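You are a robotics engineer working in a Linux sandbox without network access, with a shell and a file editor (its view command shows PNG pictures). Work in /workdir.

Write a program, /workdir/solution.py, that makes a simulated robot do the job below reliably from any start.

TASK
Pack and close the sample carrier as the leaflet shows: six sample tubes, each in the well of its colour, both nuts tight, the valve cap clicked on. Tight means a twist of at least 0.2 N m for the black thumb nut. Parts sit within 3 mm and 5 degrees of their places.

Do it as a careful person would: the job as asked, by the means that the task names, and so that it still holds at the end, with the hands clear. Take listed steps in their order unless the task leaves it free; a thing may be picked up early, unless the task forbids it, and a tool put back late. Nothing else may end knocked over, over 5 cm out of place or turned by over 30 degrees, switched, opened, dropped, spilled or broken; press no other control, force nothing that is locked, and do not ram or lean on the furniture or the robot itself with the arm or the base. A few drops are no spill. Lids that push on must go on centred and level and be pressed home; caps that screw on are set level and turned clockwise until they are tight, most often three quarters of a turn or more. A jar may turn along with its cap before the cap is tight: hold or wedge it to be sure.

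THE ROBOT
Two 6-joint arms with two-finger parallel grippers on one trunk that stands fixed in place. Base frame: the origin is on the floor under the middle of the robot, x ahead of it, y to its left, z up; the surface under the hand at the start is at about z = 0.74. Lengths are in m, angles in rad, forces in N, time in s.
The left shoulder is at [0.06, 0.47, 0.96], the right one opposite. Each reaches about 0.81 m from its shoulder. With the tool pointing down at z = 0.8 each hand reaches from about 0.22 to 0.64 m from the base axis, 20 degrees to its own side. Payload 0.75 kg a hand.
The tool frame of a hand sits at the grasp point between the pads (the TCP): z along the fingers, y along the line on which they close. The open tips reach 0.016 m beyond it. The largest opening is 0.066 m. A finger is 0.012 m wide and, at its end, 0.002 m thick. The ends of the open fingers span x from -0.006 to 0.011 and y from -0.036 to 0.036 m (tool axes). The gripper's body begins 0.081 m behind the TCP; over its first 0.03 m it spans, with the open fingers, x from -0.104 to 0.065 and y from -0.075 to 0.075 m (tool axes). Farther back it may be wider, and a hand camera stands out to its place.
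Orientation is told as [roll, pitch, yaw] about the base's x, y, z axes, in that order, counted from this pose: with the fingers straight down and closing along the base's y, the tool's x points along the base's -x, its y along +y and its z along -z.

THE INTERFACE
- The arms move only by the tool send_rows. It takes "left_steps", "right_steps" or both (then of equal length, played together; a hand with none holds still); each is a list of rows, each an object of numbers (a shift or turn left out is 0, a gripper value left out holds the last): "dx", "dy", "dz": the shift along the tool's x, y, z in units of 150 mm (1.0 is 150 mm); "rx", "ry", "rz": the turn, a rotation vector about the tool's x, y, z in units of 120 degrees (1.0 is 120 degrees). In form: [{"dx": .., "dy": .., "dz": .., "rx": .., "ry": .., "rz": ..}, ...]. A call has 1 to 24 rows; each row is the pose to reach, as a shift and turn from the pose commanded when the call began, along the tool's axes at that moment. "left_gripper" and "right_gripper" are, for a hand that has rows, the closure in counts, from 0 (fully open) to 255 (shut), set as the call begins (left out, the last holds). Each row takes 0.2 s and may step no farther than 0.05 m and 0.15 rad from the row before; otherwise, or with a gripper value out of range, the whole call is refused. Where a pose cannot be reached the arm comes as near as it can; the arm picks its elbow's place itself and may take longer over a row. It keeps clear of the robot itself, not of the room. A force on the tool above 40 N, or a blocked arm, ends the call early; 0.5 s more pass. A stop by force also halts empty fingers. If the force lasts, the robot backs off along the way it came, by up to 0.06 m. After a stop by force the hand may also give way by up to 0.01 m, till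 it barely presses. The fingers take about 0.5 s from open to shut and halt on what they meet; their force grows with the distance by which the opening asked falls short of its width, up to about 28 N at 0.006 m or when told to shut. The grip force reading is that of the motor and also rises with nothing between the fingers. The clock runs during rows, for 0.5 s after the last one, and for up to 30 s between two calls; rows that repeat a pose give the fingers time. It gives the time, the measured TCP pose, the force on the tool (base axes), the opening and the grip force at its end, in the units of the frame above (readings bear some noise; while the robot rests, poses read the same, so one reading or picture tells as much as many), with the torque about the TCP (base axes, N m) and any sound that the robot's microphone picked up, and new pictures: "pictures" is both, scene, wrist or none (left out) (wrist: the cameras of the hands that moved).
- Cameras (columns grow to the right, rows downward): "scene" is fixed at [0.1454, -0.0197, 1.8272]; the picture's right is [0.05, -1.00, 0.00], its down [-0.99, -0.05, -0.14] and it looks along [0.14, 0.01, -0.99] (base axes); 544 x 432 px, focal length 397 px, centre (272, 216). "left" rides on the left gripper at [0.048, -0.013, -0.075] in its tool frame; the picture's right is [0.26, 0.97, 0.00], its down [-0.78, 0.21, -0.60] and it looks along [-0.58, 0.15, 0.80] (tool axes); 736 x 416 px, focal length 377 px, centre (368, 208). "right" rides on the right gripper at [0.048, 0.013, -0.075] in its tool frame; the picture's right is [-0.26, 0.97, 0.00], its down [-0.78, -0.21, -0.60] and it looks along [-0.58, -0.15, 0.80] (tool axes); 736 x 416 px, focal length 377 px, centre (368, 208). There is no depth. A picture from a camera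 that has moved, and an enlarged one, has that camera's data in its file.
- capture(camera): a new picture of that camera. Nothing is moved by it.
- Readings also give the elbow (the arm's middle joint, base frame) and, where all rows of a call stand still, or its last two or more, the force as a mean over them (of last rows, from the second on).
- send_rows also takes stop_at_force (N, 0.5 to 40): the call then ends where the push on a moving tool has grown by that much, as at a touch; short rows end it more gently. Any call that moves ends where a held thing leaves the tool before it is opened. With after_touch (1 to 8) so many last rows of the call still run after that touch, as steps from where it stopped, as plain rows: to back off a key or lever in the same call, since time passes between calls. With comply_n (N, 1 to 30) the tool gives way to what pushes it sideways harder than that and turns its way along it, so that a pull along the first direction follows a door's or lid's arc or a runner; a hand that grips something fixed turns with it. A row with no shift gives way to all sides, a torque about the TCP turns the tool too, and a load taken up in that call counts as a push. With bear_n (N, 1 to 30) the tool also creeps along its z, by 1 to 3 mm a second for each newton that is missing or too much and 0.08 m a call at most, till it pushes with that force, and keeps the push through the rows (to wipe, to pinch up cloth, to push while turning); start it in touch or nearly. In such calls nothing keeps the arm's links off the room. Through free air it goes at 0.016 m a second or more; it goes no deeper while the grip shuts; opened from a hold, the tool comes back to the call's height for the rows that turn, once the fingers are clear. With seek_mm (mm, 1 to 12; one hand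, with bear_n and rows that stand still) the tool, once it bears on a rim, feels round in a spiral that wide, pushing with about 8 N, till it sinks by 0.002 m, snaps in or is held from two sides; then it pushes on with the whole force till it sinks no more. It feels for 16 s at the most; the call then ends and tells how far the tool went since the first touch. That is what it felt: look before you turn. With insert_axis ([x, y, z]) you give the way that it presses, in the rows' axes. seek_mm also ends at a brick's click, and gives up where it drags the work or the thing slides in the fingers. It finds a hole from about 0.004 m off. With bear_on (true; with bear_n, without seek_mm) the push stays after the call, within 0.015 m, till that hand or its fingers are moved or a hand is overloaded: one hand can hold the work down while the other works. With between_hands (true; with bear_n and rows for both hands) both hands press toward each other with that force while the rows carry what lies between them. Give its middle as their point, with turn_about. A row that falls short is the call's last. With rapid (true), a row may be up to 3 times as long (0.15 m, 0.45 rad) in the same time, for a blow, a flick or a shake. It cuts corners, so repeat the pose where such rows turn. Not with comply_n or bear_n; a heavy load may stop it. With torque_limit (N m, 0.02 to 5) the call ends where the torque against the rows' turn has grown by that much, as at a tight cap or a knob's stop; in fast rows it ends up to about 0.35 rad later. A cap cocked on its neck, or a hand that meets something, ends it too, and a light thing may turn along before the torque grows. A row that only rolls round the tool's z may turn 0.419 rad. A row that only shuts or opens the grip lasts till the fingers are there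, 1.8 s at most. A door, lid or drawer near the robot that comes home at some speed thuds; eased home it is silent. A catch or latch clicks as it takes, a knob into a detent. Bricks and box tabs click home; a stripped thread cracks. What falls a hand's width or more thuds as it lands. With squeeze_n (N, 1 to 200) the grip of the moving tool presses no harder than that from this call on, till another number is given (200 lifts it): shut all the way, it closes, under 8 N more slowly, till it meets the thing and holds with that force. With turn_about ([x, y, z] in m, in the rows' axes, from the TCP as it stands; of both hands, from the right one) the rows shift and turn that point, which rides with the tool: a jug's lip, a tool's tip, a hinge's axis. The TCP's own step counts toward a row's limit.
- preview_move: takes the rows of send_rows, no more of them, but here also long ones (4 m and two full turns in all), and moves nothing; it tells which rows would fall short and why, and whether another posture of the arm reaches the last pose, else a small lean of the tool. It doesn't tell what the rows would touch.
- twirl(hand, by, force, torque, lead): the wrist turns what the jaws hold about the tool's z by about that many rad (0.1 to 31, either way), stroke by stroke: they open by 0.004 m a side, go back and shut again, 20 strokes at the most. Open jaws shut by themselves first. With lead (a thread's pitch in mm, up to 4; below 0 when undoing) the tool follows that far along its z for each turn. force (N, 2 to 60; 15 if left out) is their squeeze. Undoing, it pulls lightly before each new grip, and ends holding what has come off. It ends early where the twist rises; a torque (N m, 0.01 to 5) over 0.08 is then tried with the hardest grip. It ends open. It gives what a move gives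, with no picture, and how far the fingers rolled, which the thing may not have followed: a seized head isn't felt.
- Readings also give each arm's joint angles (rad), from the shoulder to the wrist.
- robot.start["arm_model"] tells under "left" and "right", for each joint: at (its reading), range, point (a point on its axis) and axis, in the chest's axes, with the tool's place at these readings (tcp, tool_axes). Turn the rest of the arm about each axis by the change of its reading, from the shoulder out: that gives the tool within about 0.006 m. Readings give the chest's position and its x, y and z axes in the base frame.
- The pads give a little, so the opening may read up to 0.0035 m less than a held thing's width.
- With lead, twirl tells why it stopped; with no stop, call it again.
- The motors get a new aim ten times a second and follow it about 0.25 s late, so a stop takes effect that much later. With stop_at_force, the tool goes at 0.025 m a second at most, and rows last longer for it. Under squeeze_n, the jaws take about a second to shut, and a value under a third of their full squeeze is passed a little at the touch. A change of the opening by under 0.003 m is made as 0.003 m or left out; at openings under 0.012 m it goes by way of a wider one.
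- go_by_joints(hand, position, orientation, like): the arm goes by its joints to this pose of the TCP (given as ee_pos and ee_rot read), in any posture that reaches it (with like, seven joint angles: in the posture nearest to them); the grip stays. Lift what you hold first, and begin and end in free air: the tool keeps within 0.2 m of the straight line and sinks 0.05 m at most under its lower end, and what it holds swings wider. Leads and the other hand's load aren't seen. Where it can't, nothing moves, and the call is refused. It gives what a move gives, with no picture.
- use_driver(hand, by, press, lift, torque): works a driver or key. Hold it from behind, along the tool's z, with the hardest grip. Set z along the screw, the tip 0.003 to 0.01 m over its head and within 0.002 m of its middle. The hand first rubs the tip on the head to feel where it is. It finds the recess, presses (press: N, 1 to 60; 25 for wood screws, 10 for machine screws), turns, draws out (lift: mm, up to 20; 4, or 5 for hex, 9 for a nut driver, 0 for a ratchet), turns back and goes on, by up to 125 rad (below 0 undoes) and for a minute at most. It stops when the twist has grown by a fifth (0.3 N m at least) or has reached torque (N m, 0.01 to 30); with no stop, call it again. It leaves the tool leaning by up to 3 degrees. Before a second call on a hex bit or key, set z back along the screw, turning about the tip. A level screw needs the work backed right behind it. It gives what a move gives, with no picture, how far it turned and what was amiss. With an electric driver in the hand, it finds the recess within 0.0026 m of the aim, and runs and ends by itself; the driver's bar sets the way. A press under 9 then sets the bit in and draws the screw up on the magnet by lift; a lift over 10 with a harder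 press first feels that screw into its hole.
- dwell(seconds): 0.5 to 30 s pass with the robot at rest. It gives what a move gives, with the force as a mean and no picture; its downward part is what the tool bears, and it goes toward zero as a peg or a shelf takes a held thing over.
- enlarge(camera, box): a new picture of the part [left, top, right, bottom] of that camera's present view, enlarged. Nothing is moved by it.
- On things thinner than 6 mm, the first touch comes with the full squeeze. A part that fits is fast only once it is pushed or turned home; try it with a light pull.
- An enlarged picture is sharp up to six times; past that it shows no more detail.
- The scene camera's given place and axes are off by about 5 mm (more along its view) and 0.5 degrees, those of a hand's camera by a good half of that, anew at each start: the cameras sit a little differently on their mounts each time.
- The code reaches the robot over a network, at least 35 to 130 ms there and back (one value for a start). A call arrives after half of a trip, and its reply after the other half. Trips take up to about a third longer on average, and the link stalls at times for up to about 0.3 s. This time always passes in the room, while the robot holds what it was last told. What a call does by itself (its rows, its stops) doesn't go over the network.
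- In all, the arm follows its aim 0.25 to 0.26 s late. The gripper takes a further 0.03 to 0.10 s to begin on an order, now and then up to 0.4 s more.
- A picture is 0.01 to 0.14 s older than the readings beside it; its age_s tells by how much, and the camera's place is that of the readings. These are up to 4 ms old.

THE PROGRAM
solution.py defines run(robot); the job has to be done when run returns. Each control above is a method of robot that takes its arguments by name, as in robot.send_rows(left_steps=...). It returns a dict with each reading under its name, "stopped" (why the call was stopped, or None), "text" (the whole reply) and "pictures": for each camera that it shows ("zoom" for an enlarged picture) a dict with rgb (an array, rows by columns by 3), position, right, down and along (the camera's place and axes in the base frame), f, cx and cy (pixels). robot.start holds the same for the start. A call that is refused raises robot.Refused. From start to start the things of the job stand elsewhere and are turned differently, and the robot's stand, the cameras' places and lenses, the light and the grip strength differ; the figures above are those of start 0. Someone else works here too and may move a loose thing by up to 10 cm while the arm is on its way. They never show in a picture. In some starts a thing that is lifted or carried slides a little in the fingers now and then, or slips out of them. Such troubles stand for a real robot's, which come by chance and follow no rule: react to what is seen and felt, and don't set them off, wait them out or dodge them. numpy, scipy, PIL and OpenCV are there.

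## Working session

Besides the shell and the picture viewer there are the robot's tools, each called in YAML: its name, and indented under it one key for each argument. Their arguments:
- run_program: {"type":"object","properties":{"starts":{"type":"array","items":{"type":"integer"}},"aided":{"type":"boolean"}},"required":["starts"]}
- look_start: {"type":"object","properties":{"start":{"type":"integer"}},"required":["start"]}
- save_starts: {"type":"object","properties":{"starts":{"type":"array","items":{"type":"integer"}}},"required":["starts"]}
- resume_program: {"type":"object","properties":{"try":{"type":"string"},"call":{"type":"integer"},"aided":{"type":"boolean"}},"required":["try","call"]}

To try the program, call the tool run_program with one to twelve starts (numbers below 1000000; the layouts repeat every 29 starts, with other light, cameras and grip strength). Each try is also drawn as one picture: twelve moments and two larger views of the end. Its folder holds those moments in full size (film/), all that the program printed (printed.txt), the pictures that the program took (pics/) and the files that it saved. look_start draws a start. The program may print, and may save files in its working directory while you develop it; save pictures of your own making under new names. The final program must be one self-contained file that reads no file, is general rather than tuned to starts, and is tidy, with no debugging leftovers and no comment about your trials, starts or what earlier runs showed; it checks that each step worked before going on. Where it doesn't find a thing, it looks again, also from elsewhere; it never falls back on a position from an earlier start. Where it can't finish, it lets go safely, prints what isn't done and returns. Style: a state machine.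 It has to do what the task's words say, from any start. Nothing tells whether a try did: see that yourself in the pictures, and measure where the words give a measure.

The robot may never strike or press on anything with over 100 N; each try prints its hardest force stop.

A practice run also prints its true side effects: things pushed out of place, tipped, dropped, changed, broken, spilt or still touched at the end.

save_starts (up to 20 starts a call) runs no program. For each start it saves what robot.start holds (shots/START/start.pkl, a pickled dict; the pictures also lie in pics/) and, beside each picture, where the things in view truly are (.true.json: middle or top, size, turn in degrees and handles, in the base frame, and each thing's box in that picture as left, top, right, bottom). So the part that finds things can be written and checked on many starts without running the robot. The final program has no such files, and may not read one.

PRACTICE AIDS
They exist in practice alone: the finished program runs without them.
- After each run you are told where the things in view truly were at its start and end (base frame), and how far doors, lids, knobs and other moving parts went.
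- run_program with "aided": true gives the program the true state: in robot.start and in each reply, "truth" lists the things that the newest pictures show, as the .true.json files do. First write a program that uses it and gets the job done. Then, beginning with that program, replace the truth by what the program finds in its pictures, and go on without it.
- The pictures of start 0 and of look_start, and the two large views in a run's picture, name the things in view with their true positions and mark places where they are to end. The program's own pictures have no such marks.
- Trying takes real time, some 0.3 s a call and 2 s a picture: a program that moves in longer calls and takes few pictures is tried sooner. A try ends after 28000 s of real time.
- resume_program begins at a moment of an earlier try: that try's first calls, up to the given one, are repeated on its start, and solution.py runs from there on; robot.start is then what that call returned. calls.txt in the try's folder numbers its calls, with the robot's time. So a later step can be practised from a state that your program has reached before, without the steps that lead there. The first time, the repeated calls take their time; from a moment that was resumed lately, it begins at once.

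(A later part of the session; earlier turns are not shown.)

View /workdir/v/a.png

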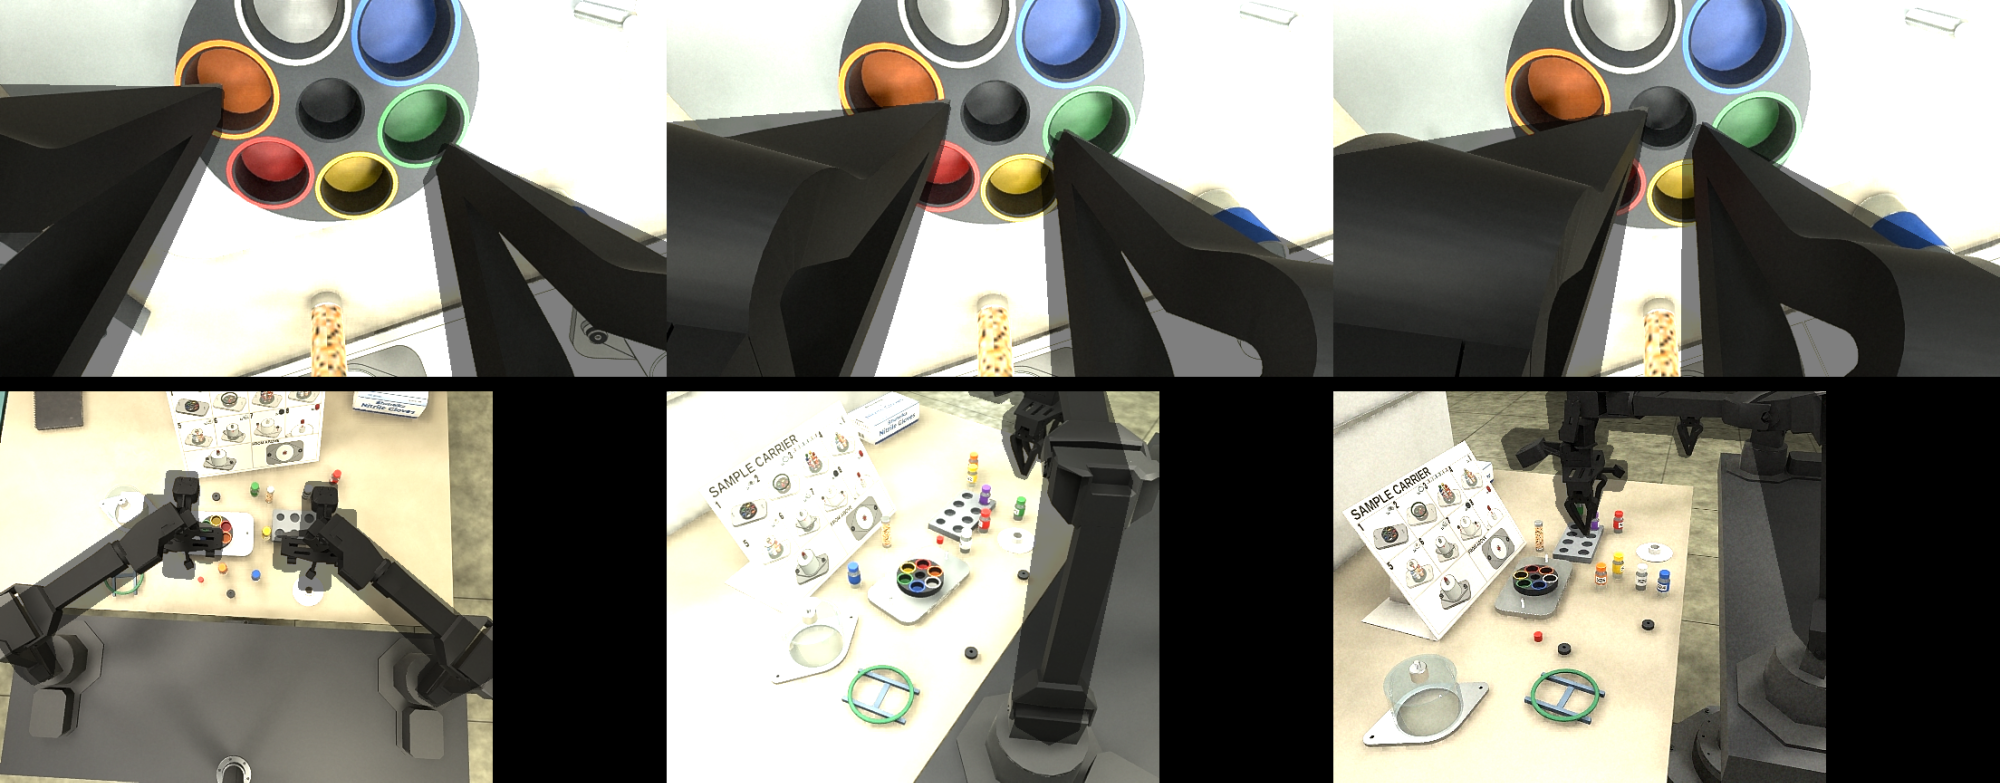

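```bash
cd /workdir; ls; ls src exp runs; wc -l src/* exp/*; cat mk.sh; cat src/a_head.py src/b_arm.py
```

```text
__pycache__
exp
lay.py
mk.sh
mont.py
pics
reach.py
runs
sheet.py
shots
solution.py
src
start0
truth.json
v
exp:
a10.py
a11.py
a2.py
a3.py
a4.py
a5.py
a6.py
a7.py
a8.py
a9.py
dev.py
e1.py
e2.py
e3.py
e4.py
e5.py
e6.py
e7.py
lib0.py
plot.py
pnp.pkl
t1.py
t2.py
t3.py
t4.py
t5.py
vis0.py

runs:
002_start1
004_start2
005_start2
006_start0
006_start1
006_start8
007_start0
007_start1
008_start3
009_start0
009_start1
010_start0
011_start0

src:
a_head.py
b_arm.py
c_vision.py
d_parts.py
e_eyes.py
    93 src/a_head.py
   197 src/b_arm.py
   245 src/c_vision.py
   177 src/d_parts.py
    95 src/e_eyes.py
    12 exp/a10.py
    12 exp/a11.py
    17 exp/a2.py
    35 exp/a3.py
    34 exp/a4.py
    28 exp/a5.py
    31 exp/a6.py
    30 exp/a7.py
     9 exp/a8.py
     9 exp/a9.py
    37 exp/dev.py
    23 exp/e1.py
    29 exp/e2.py
    35 exp/e3.py
    33 exp/e4.py
    18 exp/e5.py
    15 exp/e6.py
    32 exp/e7.py
    75 exp/lib0.py
    12 exp/plot.py
  3765 exp/pnp.pkl
    30 exp/t1.py
     9 exp/t2.py
    43 exp/t3.py
    15 exp/t4.py
    21 exp/t5.py
    59 exp/vis0.py
  5275 total
cat src/[a-e]_*.py exp/dev.py exp/$1.py > solution.py; python3 -m py_compile solution.py
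"""Packs and closes the sample carrier with two soft six-joint arms."""
from dataclasses import dataclass, field

import cv2
import numpy as np
from scipy.optimize import least_squares
from scipy.spatial.transform import Rotation

MM = 0.001
DEG = np.pi / 180
TABLE = 0.74
X, Y, Z = np.eye(3)


class Setback(Exception):
    """A step did not work, but may be tried again."""


class GiveUp(Exception):
    """The job cannot be finished."""


# ---------------------------------------------------------------- rigid motions (4 x 4 matrices)

def shift(x=0.0, y=0.0, z=0.0):
    pose = np.eye(4)
    pose[:3, 3] = x, y, z
    return pose


def turn(vector):
    pose = np.eye(4)
    pose[:3, :3] = cv2.Rodrigues(np.asarray(vector, float))[0]
    return pose


def twist(six):
    return shift(*six[:3]) @ turn(six[3:])


def untwist(pose):
    return np.r_[pose[:3, 3], Rotation.from_matrix(pose[:3, :3]).as_rotvec()]


def inv(pose):
    back = np.eye(4)
    back[:3, :3] = pose[:3, :3].T
    back[:3, 3] = -pose[:3, 3] @ pose[:3, :3]
    return back


def carry(pose, points):
    return np.asarray(points) @ pose[:3, :3].T + pose[:3, 3]


def blend(first, second, share):
    return first @ twist(share * untwist(inv(first) @ second))


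def upright(place, yaw=0.0):
    return shift(*place) @ turn(Z * yaw)


def yaw_of(pose):
    return np.arctan2(pose[1, 0], pose[0, 0])


def tilt_of(pose):
    return np.arccos(np.clip(pose[2, 2], -1, 1))


def pointing(heading, lean=0.0):
    """Tool with its fingers down, leaning toward the heading; the camera is then underneath."""
    return turn(Z * heading) @ turn(Y * (np.pi - lean))


def unit(vectors):
    return vectors / (np.linalg.norm(vectors, axis=-1, keepdims=True) + 1e-12)


def spokes(angles):
    angles = np.asarray(angles, float)
    return np.stack([np.cos(angles), np.sin(angles), np.zeros_like(angles)], -1)


def flat(vector):
    return float(np.hypot(vector[0], vector[1]))


def around(place, radius, below=0.0, above=0.0):
    ring = np.asarray(place) + radius * spokes(np.arange(8) * np.pi / 4)
    return np.r_[ring - Z * below, ring + Z * above]


# ---------------------------------------------------------------- the arms

ELBOW = np.array([0.05955, 0.0, 0.3])
UPPER_ARM, ELBOW_OFFSET = np.linalg.norm(ELBOW), np.arctan2(ELBOW[0], ELBOW[2])
FOREARM, HAND = 0.3, 0.1997
JOINT_LOW = np.array([-2.2, -1.7, 0.62, -1.5, 0.22, -2.9])
JOINT_HIGH = np.array([2.2, 1.15, 2.7, 1.5, 2.1, 2.9])
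FULL_GAP = 0.066
DOWN = turn(Y * np.pi)
ERROR_SIZES = np.r_[[1.2 * DEG] * 3, [3 * DEG] * 3, [4 * MM] * 3, [0.4 * DEG] * 3, [4 * MM] * 3, [0.3 * DEG] * 3]


def links(q):
    upper = turn(Z * q[0]) @ turn(Y * q[1])
    fore = upper @ shift(*ELBOW) @ turn(Y * q[2])
    wrist = fore @ shift(z=FOREARM) @ turn(Z * q[3])
    return upper, fore, wrist, wrist @ turn(Y * q[4]) @ turn(Z * q[5]) @ shift(z=HAND)


def forward(q):
    return links(q)[3]


def inverse(pose):
    wrist = pose[:3, 3] - HAND * pose[:3, 2]
    bend = np.arccos(np.clip((wrist @ wrist - UPPER_ARM ** 2 - FOREARM ** 2) / (2 * UPPER_ARM * FOREARM), -1, 1))
    slope = np.arctan2(flat(wrist), wrist[2]) - np.arctan2(FOREARM * np.sin(bend), UPPER_ARM + FOREARM * np.cos(bend))
    swing = np.arctan2(wrist[1], wrist[0])
    rest = (turn(Y * -(slope + bend)) @ turn(Z * -swing) @ pose)[:3, :3]
    return np.array([swing, slope - ELBOW_OFFSET, bend + ELBOW_OFFSET, np.arctan2(rest[1, 2], rest[0, 2]),
                     np.arccos(np.clip(rest[2, 2], -1, 1)), np.arctan2(rest[2, 1], -rest[2, 0])])


def joint_axes(q):
    upper, fore, wrist, tool = links(q)
    axes = np.array([Z, upper[:3, 1], upper[:3, 1], fore[:3, 2], wrist[:3, 1], tool[:3, 2]])
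    return axes, np.array([0 * Z, 0 * Z, fore[:3, 3]] + [wrist[:3, 3]] * 3), tool


def sag_and_friction(q, load):
    """How far each soft joint hangs past its aim, and how far it trails it while it moves."""
    axes, pivots, tool = joint_axes(q)
    masses = [(0.8, 0.7 * pivots[2], 2), (0.55, pivots[2] + 0.14 * axes[3], 3), (0.15, pivots[3], 3),
              (0.75, carry(tool, [-0.015, 0, -0.11]), 6), (load, tool[:3, 3], 6)]
    torque = np.zeros(6)
    for mass, centre, borne_by in masses:
        arm = centre - pivots[:borne_by]
        torque[:borne_by] += 9.81 * mass * (arm[:, 0] * axes[:borne_by, 1] - arm[:, 1] * axes[:borne_by, 0])
    friction = np.array([6.0, 1.6, 4.5, 2.5, 3.0, 6.0]) + np.array([0, 1.55, 1.55, 0, 0, 0]) * abs(torque)
    return torque * [0, 2.9, 3.0, 8, 8, 0] / 1000, friction / 1000


class Arm:
    """One arm. Poses are true ones: the errors of its readings are learnt from pictures."""

    def __init__(self, link, side):
        self.link, self.side = link, side
        self.sign = 1 if side == 'left' else -1
        self.shoulder = np.array([0.06, 0.47 * self.sign, 0.96])
        self.errors = np.zeros(18)
        self.ordered = None
        self.way = np.zeros(6)
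        self.trim = np.zeros(6)
        self.load = 0.0
        self.goal = self.pose
        self.told_lens = inv(self.pose) @ camera_pose(link.reply['pictures'][side])

    @property
    def q(self):
        """Joint readings, sharpened with the finer reading of the tool's place."""
        reply = self.link.reply
        q = np.array(reply[self.side + '_joint angles'])[[0, 1, 3, 4, 5, 6]] * np.where([1, 0, 0, 1, 0, 1], -self.sign, 1)
        axes, pivots, tool = joint_axes(q)
        lever = np.cross(axes, tool[:3, 3] - pivots)
        miss = reply[self.side + '_ee_pos'] - self.shoulder - tool[:3, 3]
        return q + np.linalg.solve(lever @ lever.T + 0.04 * np.eye(6), lever @ miss)

    @property
    def pose(self):
        return self.tool_at(self.q)

    @property
    def gap(self):
        return self.link.reply[self.side + '_finger_gap']

    def mount(self, errors):
        return shift(*self.shoulder) @ twist(errors[6:12])

    def tool_at(self, q, errors=None):
        errors = self.errors if errors is None else errors
        return self.mount(errors) @ forward(q + errors[:6])

    def lens(self, errors=None):
        """The hand camera in the tool's frame."""
        return self.told_lens @ twist((self.errors if errors is None else errors)[12:])

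    def joints(self, pose):
        return inverse(inv(self.mount(self.errors)) @ pose) - self.errors[:6]

    def margin(self, pose):
        """How far the pose is inside the joints' useful range (rad); below zero it is out of reach."""
        q = self.joints(pose)
        return float(np.minimum(q - JOINT_LOW, JOINT_HIGH - q).min())

    def link_blocks(self):
        """Points round the upper arm and round the forearm."""
        joints = joint_axes(self.q + self.errors[:6])[1][1:4] + self.shoulder
        ball = 0.042 * np.r_[spokes(np.arange(6) * 60 * DEG), [Z, -Z]]
        return [np.r_[first + ball, second + ball] for first, second in zip(joints, joints[1:])]

    def heading_to(self, place):
        return np.arctan2(place[1] - self.shoulder[1], place[0] - self.shoulder[0])

    def as_read(self, q):
        return shift(*self.shoulder) @ forward(q)

    def jump(self, pose):
        """Goes through free air to a pose, which also tells anew what the motors are aiming at."""
        q = self.joints(pose)
        aim = self.as_read(q - sag_and_friction(q, self.load)[0])
        self.link.call('go_by_joints', hand=self.side, position=aim[:3, 3].tolist(),
                       orientation=Rotation.from_matrix((aim @ inv(DOWN))[:3, :3]).as_euler('xyz').tolist())
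        self.ordered, self.goal, self.way, self.trim = aim, pose, np.zeros(6), np.zeros(6)

    def send(self, aims, **options):
        """Plays poses (as the readings would give them) as rows."""
        rows, last = [], self.ordered
        for aim in aims:
            step = untwist(inv(last) @ aim)
            count = int(max(np.linalg.norm(step[:3]) / 0.048, np.linalg.norm(step[3:]) / 0.145)) + 1
            rows += [blend(last, aim, (i + 1) / count) for i in range(count)]
            last = aim
        while rows:
            steps = [untwist(inv(self.ordered) @ row) / np.repeat([0.15, 120 * DEG], 3) for row in rows[:24]]
            count = next((i for i, step in enumerate(steps) if np.linalg.norm(step[3:]) > 1), len(steps))
            options[self.side + '_steps'] = [dict(zip(('dx', 'dy', 'dz', 'rx', 'ry', 'rz'), step.tolist()))
                                             for step in steps[:count]]
            reply = self.link.call('send_rows', **options)
            self.ordered, rows = rows[count - 1], rows[count:]
            if reply['stopped']:
                self.ordered = self.as_read(self.q)
                self.goal, self.way = self.pose, np.zeros(6)
                return reply['stopped']
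        return None

    def aims_for(self, path):
        """Leads each joint along a list of joint angles by its sag and its friction."""
        aims, last = [], self.joints(self.goal)
        for q in path:
            self.way = np.clip(self.way + (q - last) / 0.0015, -1, 1)
            sag, friction = sag_and_friction(q, self.load)
            aims.append(self.as_read(q - sag + self.way * friction + self.trim))
            last = q
        self.goal = self.tool_at(last)
        return aims

    def line(self, *poses, pace=0.02, **options):
        """Straight moves through the poses, by pace metres a row."""
        path, last = [], self.goal
        for pose in poses:
            step = untwist(inv(last) @ pose)
            count = int(max(np.linalg.norm(step[:3]) / pace, np.linalg.norm(step[3:]) / 0.12)) + 1
            path += [self.joints(blend(last, pose, (i + 1) / count)) for i in range(count)]
            last = pose
        return self.send(self.aims_for(path + path[-1:]), **options)

    def swing(self, pose, pace=0.035):
        """A long move by the joints, eased at both ends."""
        first, last = self.joints(self.goal), self.joints(pose)
        count = int(1.2 * max(np.linalg.norm(pose[:3, 3] - self.goal[:3, 3]) / pace, abs(last - first).max() / 0.13)) + 2
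        shares = np.linspace(0, 1, count + 1)[1:]
        shares -= 0.08 * np.sin(2 * np.pi * shares)
        self.trim = np.zeros(6)
        return self.send(self.aims_for([first + share * (last - first) for share in [*shares, 1]]))

    def grip(self, gap, rows=4, **options):
        options[self.side + '_gripper'] = int(round(255 * np.clip(1 - gap / FULL_GAP, 0, 1)))
        self.send([self.ordered] * rows, **options)
        return self.gap


class Link:
    """The calls to the robot, and its latest readings."""

    def __init__(self, robot):
        self.robot, self.reply = robot, robot.start

    def call(self, name, **arguments):
        try:
            reply = getattr(self.robot, name)(**arguments)
        except self.robot.Refused as refusal:
            raise Setback(f'{name} was refused: {refusal}')
        if 'left_ee_pos' in reply:
            self.reply = reply
        return reply
```

```bash
cd /workdir; cat src/c_vision.py src/d_parts.py
```

```text
# ---------------------------------------------------------------- pictures and outlines

def camera_pose(picture):
    pose = shift(*picture['position'])
    pose[:3, :3] = Rotation.from_matrix(np.c_[picture['right'], picture['down'], picture['along']]).as_matrix()
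    return pose


class View:
    """A picture with the pose of its camera."""

    def __init__(self, picture, pose=None):
        self.rgb = picture['rgb'].astype(np.float32)
        self.size = np.array(self.rgb.shape[1::-1])
        self.f = picture['f']
        self.centre = np.array([picture['cx'], picture['cy']]) - 0.5
        self.pose = camera_pose(picture) if pose is None else pose
        self.hidden = np.zeros(self.rgb.shape[:2], np.float32)
        self.cues = {}

    @property
    def eye(self):
        return self.pose[:3, 3]

    def pixels(self, points):
        local = carry(inv(self.pose), points)
        return self.centre + self.f * local[..., :2] / np.maximum(local[..., 2:], 1e-3)

    def on_plane(self, pixels, height):
        pixels = np.asarray(pixels, float)
        rays = np.insert((pixels - self.centre) / self.f, 2, 1, -1) @ self.pose[:3, :3].T
        return self.eye + rays * (height - self.eye[2]) / rays[..., 2:]

    def scale(self, point):
        """Pixels to a metre at that point."""
        return self.f / max(carry(inv(self.pose), point)[2], 0.02)

    def shows(self, pixels):
        inside = ((pixels > 3) & (pixels < self.size - 4)).all(-1)
        return inside & (sample(self.hidden, pixels) == 0)

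    def hide(self, points):
        """Marks what lies behind the convex hull of the points."""
        local = carry(inv(self.pose), points)
        front, back = local[local[:, 2] > 0.004], local[local[:, 2] <= 0.004]
        cuts = front[:, None] + (back - front[:, None]) * ((front[:, None, 2:] - 0.004) / (front[:, None, 2:] - back[:, 2:]))
        local = np.r_[front, cuts.reshape(-1, 3)]
        if len(local):
            hull = cv2.convexHull(np.int32(self.centre + self.f * local[:, :2] / local[:, 2:]))
            cv2.fillConvexPoly(self.hidden, hull, 1.0)
            cv2.polylines(self.hidden, [hull], True, 1.0, 5)

    def cue(self, name):
        """The picture as one number a pixel, high where the named quality is."""
        if name not in self.cues:
            self.cues[name] = cv2.GaussianBlur(cue_of(self.rgb, name), (0, 0), 0.7)
        return self.cues[name]


def sample(image, pixels):
    pixels = np.asarray(pixels, np.float32)
    if not pixels.size:
        return np.zeros(pixels.shape[:-1] + image.shape[2:], np.float32)
    grid = pixels.reshape(-1, pixels.shape[-2] if pixels.ndim > 2 else 1, 2)
    values = cv2.remap(image, grid, None, cv2.INTER_LINEAR, borderMode=cv2.BORDER_REPLICATE)
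    return values.reshape(pixels.shape[:-1] + image.shape[2:])


MIXES = dict(red=(1, -1, 0), orange=(0.8, 0, -1), yellow=(0.3, 0.5, -1), green=(-1.2, 1.2, 0), blue=(-1, 0, 1),
             white=(-0.3, 0, 1.3), dark=(-0.3, -0.4, -0.3))


def cue_of(rgb, name):
    if name == 'any':
        return rgb
    return rgb.max(-1) if name == 'bright' else rgb @ np.float32(MIXES[name])


@dataclass
class Edges:
    """Points on a thing's outline, with the way it runs there, its outer side and what marks the inner one."""
    points: np.ndarray
    along: np.ndarray
    outward: np.ndarray
    cues: np.ndarray

    def __getitem__(self, keep):
        return Edges(self.points[keep], self.along[keep], self.outward[keep], self.cues[keep])


def joined(parts):
    return Edges(*(np.concatenate([getattr(part, name) for part in parts])
                   for name in ('points', 'along', 'outward', 'cues')))


def circle(centre, radius, cue, side=1):
    count = int(np.clip(radius / (0.4 * MM), 16, 90))
    rays = spokes(np.arange(count) * 2 * np.pi / count)
    return Edges(centre + radius * rays, np.cross(Z, rays), side * rays, np.full(count, cue, object))


def band(eye, radius, low, high, cue, closed='', at=0 * Z):
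    """The outline of a cylinder's wall, and of its 'top' and 'bottom' where these look the same."""
    eye, parts = eye - at, []
    for end, height, way in (('top', high, 1), ('bottom', low, -1)):
        rim = circle(at + Z * height, radius, cue)
        facing = rim.outward @ eye > radius
        if end in closed and way * (eye[2] - height) > 0:
            parts.append(rim[~facing])
        else:
            rim.outward[:] = way * Z
            parts.append(rim[facing])
    if flat(eye) > 1.3 * radius:
        count = int(np.clip((high - low) / (1.2 * MM), 3, 24))
        rays = np.repeat(spokes(np.arctan2(eye[1], eye[0]) + np.arccos(radius / flat(eye)) * np.array([1, -1])), count, 0)
        heights = np.tile(np.linspace(low, high, count + 2)[1:-1], 2)
        parts.append(Edges(at + radius * rays + heights[:, None] * Z, Z + 0 * rays, rays, np.full(2 * count, cue, object)))
    return joined(parts)


def rounded(discs, height, cue):
    """The outline of a belt round discs (x, y, radius), which are listed anticlockwise."""
    discs, parts = np.array(discs), []
    runs = np.roll(discs, -1, 0) - discs
    normals = np.arctan2(runs[:, 1], runs[:, 0]) - np.arccos(-runs[:, 2] / np.hypot(runs[:, 0], runs[:, 1]))
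    for disc, run, before, after in zip(discs, runs, np.roll(normals, 1), normals):
        arc = (after - before) % (2 * np.pi)
        bend, straight = int(arc * disc[2] / (2.5 * MM)), int(flat(run) / (4 * MM))
        rays = spokes(np.r_[before + arc * np.arange(bend) / bend, [after] * straight])
        moved = disc + np.r_[[0] * bend, np.arange(straight) / straight][:, None] * run
        points = np.c_[moved[:, :2], [height] * len(rays)] + moved[:, 2:] * rays
        parts.append(Edges(points, np.cross(Z, rays), rays, np.full(len(rays), cue, object)))
    return joined(parts)


def crosses(points, eye, posts):
    """Whether the line from each point to the eye goes through one of the posts (x, y, radius, low, high)."""
    rays, blocked = eye - points, np.zeros(len(points), bool)
    rise = np.where(abs(rays[:, 2]) < 1e-9, 1e-9, rays[:, 2])
    for x, y, radius, low, high in posts:
        ends = np.sort([(low - points[:, 2]) / rise, (high - points[:, 2]) / rise], 0)
        first, last = np.maximum(ends[0], 0), np.minimum(ends[1], 1)
        apart = points[:, :2] - [x, y]
        nearest = np.clip(-(apart * rays[:, :2]).sum(1) / (np.square(rays[:, :2]).sum(1) + 1e-12), first, last)
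        blocked |= (first < last) & (np.linalg.norm(apart + nearest[:, None] * rays[:, :2], axis=1) < radius)
    return blocked


def in_sight(eye, parts, posts):
    edges = joined(parts)
    return edges[~crosses(edges.points, eye, posts)]


def traced(view, shape, pose):
    """The shape's edges that the view can show, with their pixels and outward normals."""
    edges = shape(carry(inv(pose), view.eye))
    pixels = view.pixels(carry(pose, edges.points))
    along = unit(view.pixels(carry(pose, edges.points + 1e-4 * edges.along)) - pixels)
    normals = along[:, ::-1] * [1, -1]
    outward = view.pixels(carry(pose, edges.points + 1e-4 * edges.outward)) - pixels
    normals *= np.where((normals * outward).sum(1) < 0, -1, 1)[:, None]
    keep = view.shows(pixels)
    return edges[keep], pixels[keep], normals[keep]


def steps_across(view, cues, pixels, normals, width=1.0):
    """How much each edge's cue falls from its inner to its outer side at the pixels (edges x trials x 2)."""
    falls = np.zeros(pixels.shape[:2], np.float32)
    for name in set(cues):
        mine = cues == name
        image, across = view.cue(name), width * normals[mine, None]
        fall = sample(image, pixels[mine] - across) - sample(image, pixels[mine] + across)
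        falls[mine] = fall if fall.ndim == 2 else np.linalg.norm(fall, axis=-1) / 1.7
    return falls


def match(view, shape, pose, reach):
    """Seeks each edge of the shape across its run, within reach metres."""
    edges, pixels, normals = traced(view, shape, pose)
    span = max(reach * view.scale(pose[:3, 3]), 2.0)
    offsets = np.linspace(-span, span, 2 * int(span * 1.5) + 1)
    trials = pixels[:, None] + normals[:, None] * offsets[:, None]
    falls = steps_across(view, edges.cues, trials, normals) * view.shows(trials)
    inner = falls[:, 1:-1]
    peaks = np.where((inner >= falls[:, :-2]) & (inner >= falls[:, 2:]), np.maximum(inner, 0), 0)
    best = (np.sqrt(peaks) * np.exp(-0.7 * (offsets[1:-1] / span) ** 2)).argmax(1) + 1
    rows = np.arange(len(best))
    before, top, after = falls[rows, best - 1], falls[rows, best], falls[rows, best + 1]
    found = offsets[best] + (offsets[1] - offsets[0]) * np.clip((before - after) / (2 * (before - 2 * top + after) - 1e-6), -1, 1)
    weights = np.clip((peaks[rows, best - 1] - 5) / 15, 0, 1)
    return edges.points, pixels + normals * found[:, None], normals, weights, span


@dataclass
class Fit:
    pose: np.ndarray
    information: np.ndarray
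    support: float
    count: int


def refine(views, shape, guess, slack, reaches=(2, 1.2, 0.7, 0.5), start=None):
    """The pose near the guess that lays the shape's edges on those in the views.

    slack: how far the guess may be off along and about the shape's own axes; reaches are in mm.
    """
    pose, prior = guess if start is None else start, 1 / np.square(slack)
    for reach in reaches:
        matches = [(view, *match(view, shape, pose, reach * MM)) for view in views]
        for _ in range(3):
            information, pull = np.zeros((6, 6)), -prior * untwist(inv(guess) @ pose)
            agreeing = total = 0
            for view, points, targets, normals, weights, span in matches:
                seen = inv(view.pose) @ pose
                local = carry(seen, points)
                slope = local[:, :2] / local[:, 2:]
                miss = ((targets - view.centre - view.f * slope) * normals).sum(1)
                push = np.c_[normals, -(normals * slope).sum(1)] * view.f / local[:, 2:] @ seen[:3, :3]
                lever = np.c_[push, np.cross(points, push)]
                trust = weights / (1 + (miss / max(0.5, span / 4)) ** 2)
                information += lever.T @ (lever * trust[:, None])
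                pull += lever.T @ (trust * miss)
                agreeing += (weights * (abs(miss) < max(1.0, 0.25 * MM * view.scale(pose[:3, 3])))).sum()
                total += len(points)
            pose = pose @ twist(np.linalg.solve(information + np.diag(prior), pull))
    return Fit(pose, information, agreeing / max(total, 1), total)


def slide(view, shape, pose, window, grain):
    """The best sideways shift of the shape in the picture, within window metres, and its score."""
    edges, pixels, normals = traced(view, shape, pose)
    if len(pixels) < 10:
        return 0.0, pose
    scale = view.scale(pose[:3, 3])
    stride = max(grain * scale, 1.0)
    ticks = np.arange(-int(window * scale / stride), int(window * scale / stride) + 1) * stride
    shifts = np.stack(np.meshgrid(ticks, ticks), -1).reshape(-1, 2)
    few = slice(None, None, len(pixels) // 150 + 1)
    falls = steps_across(view, edges.cues[few], pixels[few, None] + shifts, normals[few], stride)
    scores = np.clip(falls, -10, 40).mean(0)
    before = unit(carry(inv(view.pose), pose[:3, 3]))
    after = unit(before / before[2] + np.append(shifts[scores.argmax()], 0) / view.f)
    return float(scores.max()), view.pose @ turn(np.cross(before, after)) @ inv(view.pose) @ pose


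# ---------------------------------------------------------------- the parts (origins under their middles)

PLATE_TOP, BLOCK_TOP, WELL_FLOOR, STUD_TOP = 0.015, 0.033, 0.016, 0.038
WELLS = 0.035 * spokes((30 + 60 * np.arange(6)) * DEG)
STUDS = np.array([[0.095, 0, 0], [-0.095, 0, 0]])
COLOURS = ('red', 'yellow', 'green', 'blue', 'white', 'orange')


def post(radius, low, high, at=0 * Z):
    return at[0], at[1], radius, low, high


def cores(posts):
    """The posts a little shrunk, so that they do not hide their own edges."""
    return [(x, y, radius - 0.5 * MM, low + 0.4 * MM, high - 0.6 * MM) for x, y, radius, low, high in posts]


def slab(length, width, height, radius):
    """Posts that fill a rounded box."""
    xs, ys = (np.linspace(radius - size / 2, size / 2 - radius, int(size / radius)) for size in (length, width))
    return [(x, y, radius, 0, height) for x in xs for y in ys]


def corners(length, width, radius):
    return [(x * (length / 2 - radius), y * (width / 2 - radius), radius) for x, y in ((1, 1), (-1, 1), (-1, -1), (1, -1))]


def well_rings(eye):
    return joined([circle(well + Z * 0.0334, radius, 'bright', side) for well in WELLS
                   for radius, side in ((0.0170, 1), (0.0151, -1))])


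BASE_POSTS = [post(0.052, 0, BLOCK_TOP)] + [post(0.003, 0, STUD_TOP, stud) for stud in STUDS]


def base_shape(eye):
    studs = [band(eye, 0.0029, PLATE_TOP, 0.0374, 'any', 'top', stud) for stud in STUDS]
    return in_sight(eye, [well_rings(eye), rounded(corners(0.228, 0.136, 0.03), PLATE_TOP, 'any'), *studs,
                          band(eye, 0.0519, PLATE_TOP, BLOCK_TOP, 'dark', 'top')], cores(BASE_POSTS))


def gasket_shape(eye):
    inner = circle(Z * 0.004, 0.0526, 'green', -1)
    inner.points[inner.outward @ eye > -0.0526, 2] = 0.002
    return joined([band(eye, 0.0598, 0.002, 0.004, 'green', 'top bottom'), inner])


TUBE_POSTS = [post(0.0137, 0, 0.043), post(0.0114, 0.043, 0.062)]


def tube_shape(cue):
    def shape(eye):
        return in_sight(eye, [band(eye, 0.01135, 0.0508, 0.0615, cue, 'top'), band(eye, 0.0137, 0.0173, 0.0413, cue)],
                        cores([post(0.0137, 0, 0.0413), post(0.01135, 0.0508, 0.062)]))
    return shape


def desiccant_shape(eye):
    return in_sight(eye, [band(eye, 0.0105, 0.0002, 0.0099, 'any'), band(eye, 0.0105, 0.0099, 0.0738, 'any'),
                          band(eye, 0.0105, 0.0738, 0.0836, 'any'), circle(Z * 0.084, 0.010, 'any')],
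                    cores([post(0.0105, 0, 0.084)]))


KEEPER_POSTS = [post(0.047, 0, 0.003), post(0.016, 0.003, 0.019)]


def keeper_shape(eye):
    return in_sight(eye, [circle(Z * 0.003, 0.0471, 'any'), circle(Z * 0.019, 0.0158, 'any'),
                          circle(Z * 0.019, 0.0114, 'dark')], cores(KEEPER_POSTS[1:]))


FLANGE_TOP = 0.008
KNOB_POSTS = [post(0.013, 0.086, 0.111), post(0.005, 0.111, 0.121)]
BELL_POSTS = [post(0.057, 0, 0.086), *KNOB_POSTS] + [post(0.064 - 0.05 * share, 0, FLANGE_TOP, stud * share)
                                                     for stud in STUDS for share in (0, 0.4, 0.7, 1)]


def flange_shape(eye):
    outline = rounded([(0.095, 0, 0.0139), (0, 0, 0.064), (-0.095, 0, 0.0139), (0, 0, 0.064)], FLANGE_TOP, 'any')
    holes = [circle(stud + Z * FLANGE_TOP, 0.0033, 'dark') for stud in STUDS]
    return in_sight(eye, [outline, *holes, circle(Z * FLANGE_TOP, 0.053, 'bright', -1)], cores(KNOB_POSTS))


def bell_shape(eye):
    return joined([flange_shape(eye), in_sight(eye, [
        circle(Z * 0.0864, 0.057, 'any'), band(eye, 0.0128, 0.0864, 0.1105, 'any', 'top'),
        band(eye, 0.0049, 0.111, 0.1205, 'any', 'top')], cores(KNOB_POSTS))])


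def nut_shape(eye):
    return joined([band(eye, 0.0129, 0.0054, 0.0137, 'dark', 'top'), circle(Z * 0.014, 0.0033, 'dark')])


def cap_shape(eye):
    return band(eye, 0.00847, 0.0, 0.0143, 'red', 'top bottom')


@dataclass
class Part:
    """width: across the place that is gripped; tips: how high on the part the fingertips come."""
    name: str
    shape: object
    posts: list
    width: float = 0.0
    tips: float = 0.0
    mass: float = 0.03
    pose: np.ndarray = None
    packed: bool = False

    @property
    def height(self):
        return max(high for *_, high in self.posts)

    @property
    def radius(self):
        return max(np.hypot(x, y) + radius for x, y, radius, *_ in self.posts)

    @property
    def place(self):
        return self.pose[:3, 3]

    def bounds(self, pose, spare):
        return carry(pose, around(0 * Z, self.radius + spare, spare, self.height + spare))

    def posts_at(self, pose):
        posts = np.array(self.posts)
        feet = carry(pose, np.c_[posts[:, :2], posts[:, 3]])
        return np.c_[feet[:, :2], posts[:, 2], feet[:, 2], feet[:, 2] + posts[:, 4] - posts[:, 3]]


def all_parts():
    parts = [Part('base', base_shape, BASE_POSTS + slab(0.232, 0.14, PLATE_TOP, 0.025)),
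             Part('gasket', gasket_shape, [post(0.06, 0, 0.006)], 0.007, 0.002),
             *[Part(f'{colour} tube', tube_shape('any' if colour == 'white' else colour), TUBE_POSTS, 0.023, 0.0495)
               for colour in COLOURS],
             Part('desiccant', desiccant_shape, [post(0.011, 0, 0.084)], 0.021, 0.068),
             Part('keeper', keeper_shape, KEEPER_POSTS, 0.032, 0.006),
             Part('bell', bell_shape, BELL_POSTS, 0.026, 0.090, 0.3),
             *[Part(name, nut_shape, [post(0.013, 0, 0.014)], 0.026, 0.005) for name in ('first nut', 'second nut')],
             Part('valve cap', cap_shape, [post(0.0085, 0, 0.016)], 0.017, 0.004)]
    return {part.name: part for part in parts}


# ---------------------------------------------------------------- the hand's own bulk (tool frame)

TIP = 0.016


def hand_blocks(gap):
    """Convex blocks, each as two rectangles (z, x from, x to, y from, y to)."""
    finger = [(TIP, -0.006, 0.007, 0, 0.002), (-0.032, -0.021, 0.021, 0.002, 0.022),
              (-0.05, -0.027, 0.027, 0.003, 0.027), (-0.072, -0.022, 0.022, 0.003, 0.027)]
    blocks = [((-0.071, -0.022, 0.022, -0.078, 0.078), (-0.098, -0.024, 0.033, -0.078, 0.078)),
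              ((-0.098, -0.036, 0.026, -0.03, 0.03), (-0.21, -0.04, 0.04, -0.04, 0.04)),
              ((-0.067, 0.04, 0.066, -0.024, 0.024), (-0.092, 0.04, 0.066, -0.024, 0.024)),
              ((-0.093, -0.112, -0.08, -0.025, 0.025), (-0.137, -0.122, -0.036, -0.025, 0.025))]
    for side in (1, -1):
        levels = [(z, x0, x1, side * (gap / 2 + y0), side * (gap / 2 + y1)) for z, x0, x1, y0, y1 in finger]
        blocks += zip(levels, levels[1:])
    return np.array([[[(x, y, z) for x in (x0, x1) for y in (y0, y1)] for z, x0, x1, y0, y1 in block]
                     for block in blocks]).reshape(-1, 8, 3)


def hand_points(gap):
    """Points along the edges of those blocks."""
    pairs = [(i, i | bit) for i in range(8) for bit in (1, 2, 4) if not i & bit]
    return np.concatenate([np.linspace(block[i], block[j], int(np.linalg.norm(block[i] - block[j]) / 0.012) + 2)
                           for block in hand_blocks(gap) for i, j in pairs])


def clearance(points, posts):
    """The least distance from the points to the posts."""
    aside = np.hypot(points[:, :1] - posts[:, 0], points[:, 1:2] - posts[:, 1]) - posts[:, 2]
    above = points[:, 2:] - posts[:, 4]
    return float(np.where((aside > 0) & (above > 0), np.hypot(aside, above), np.maximum(aside, above)).min())
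```

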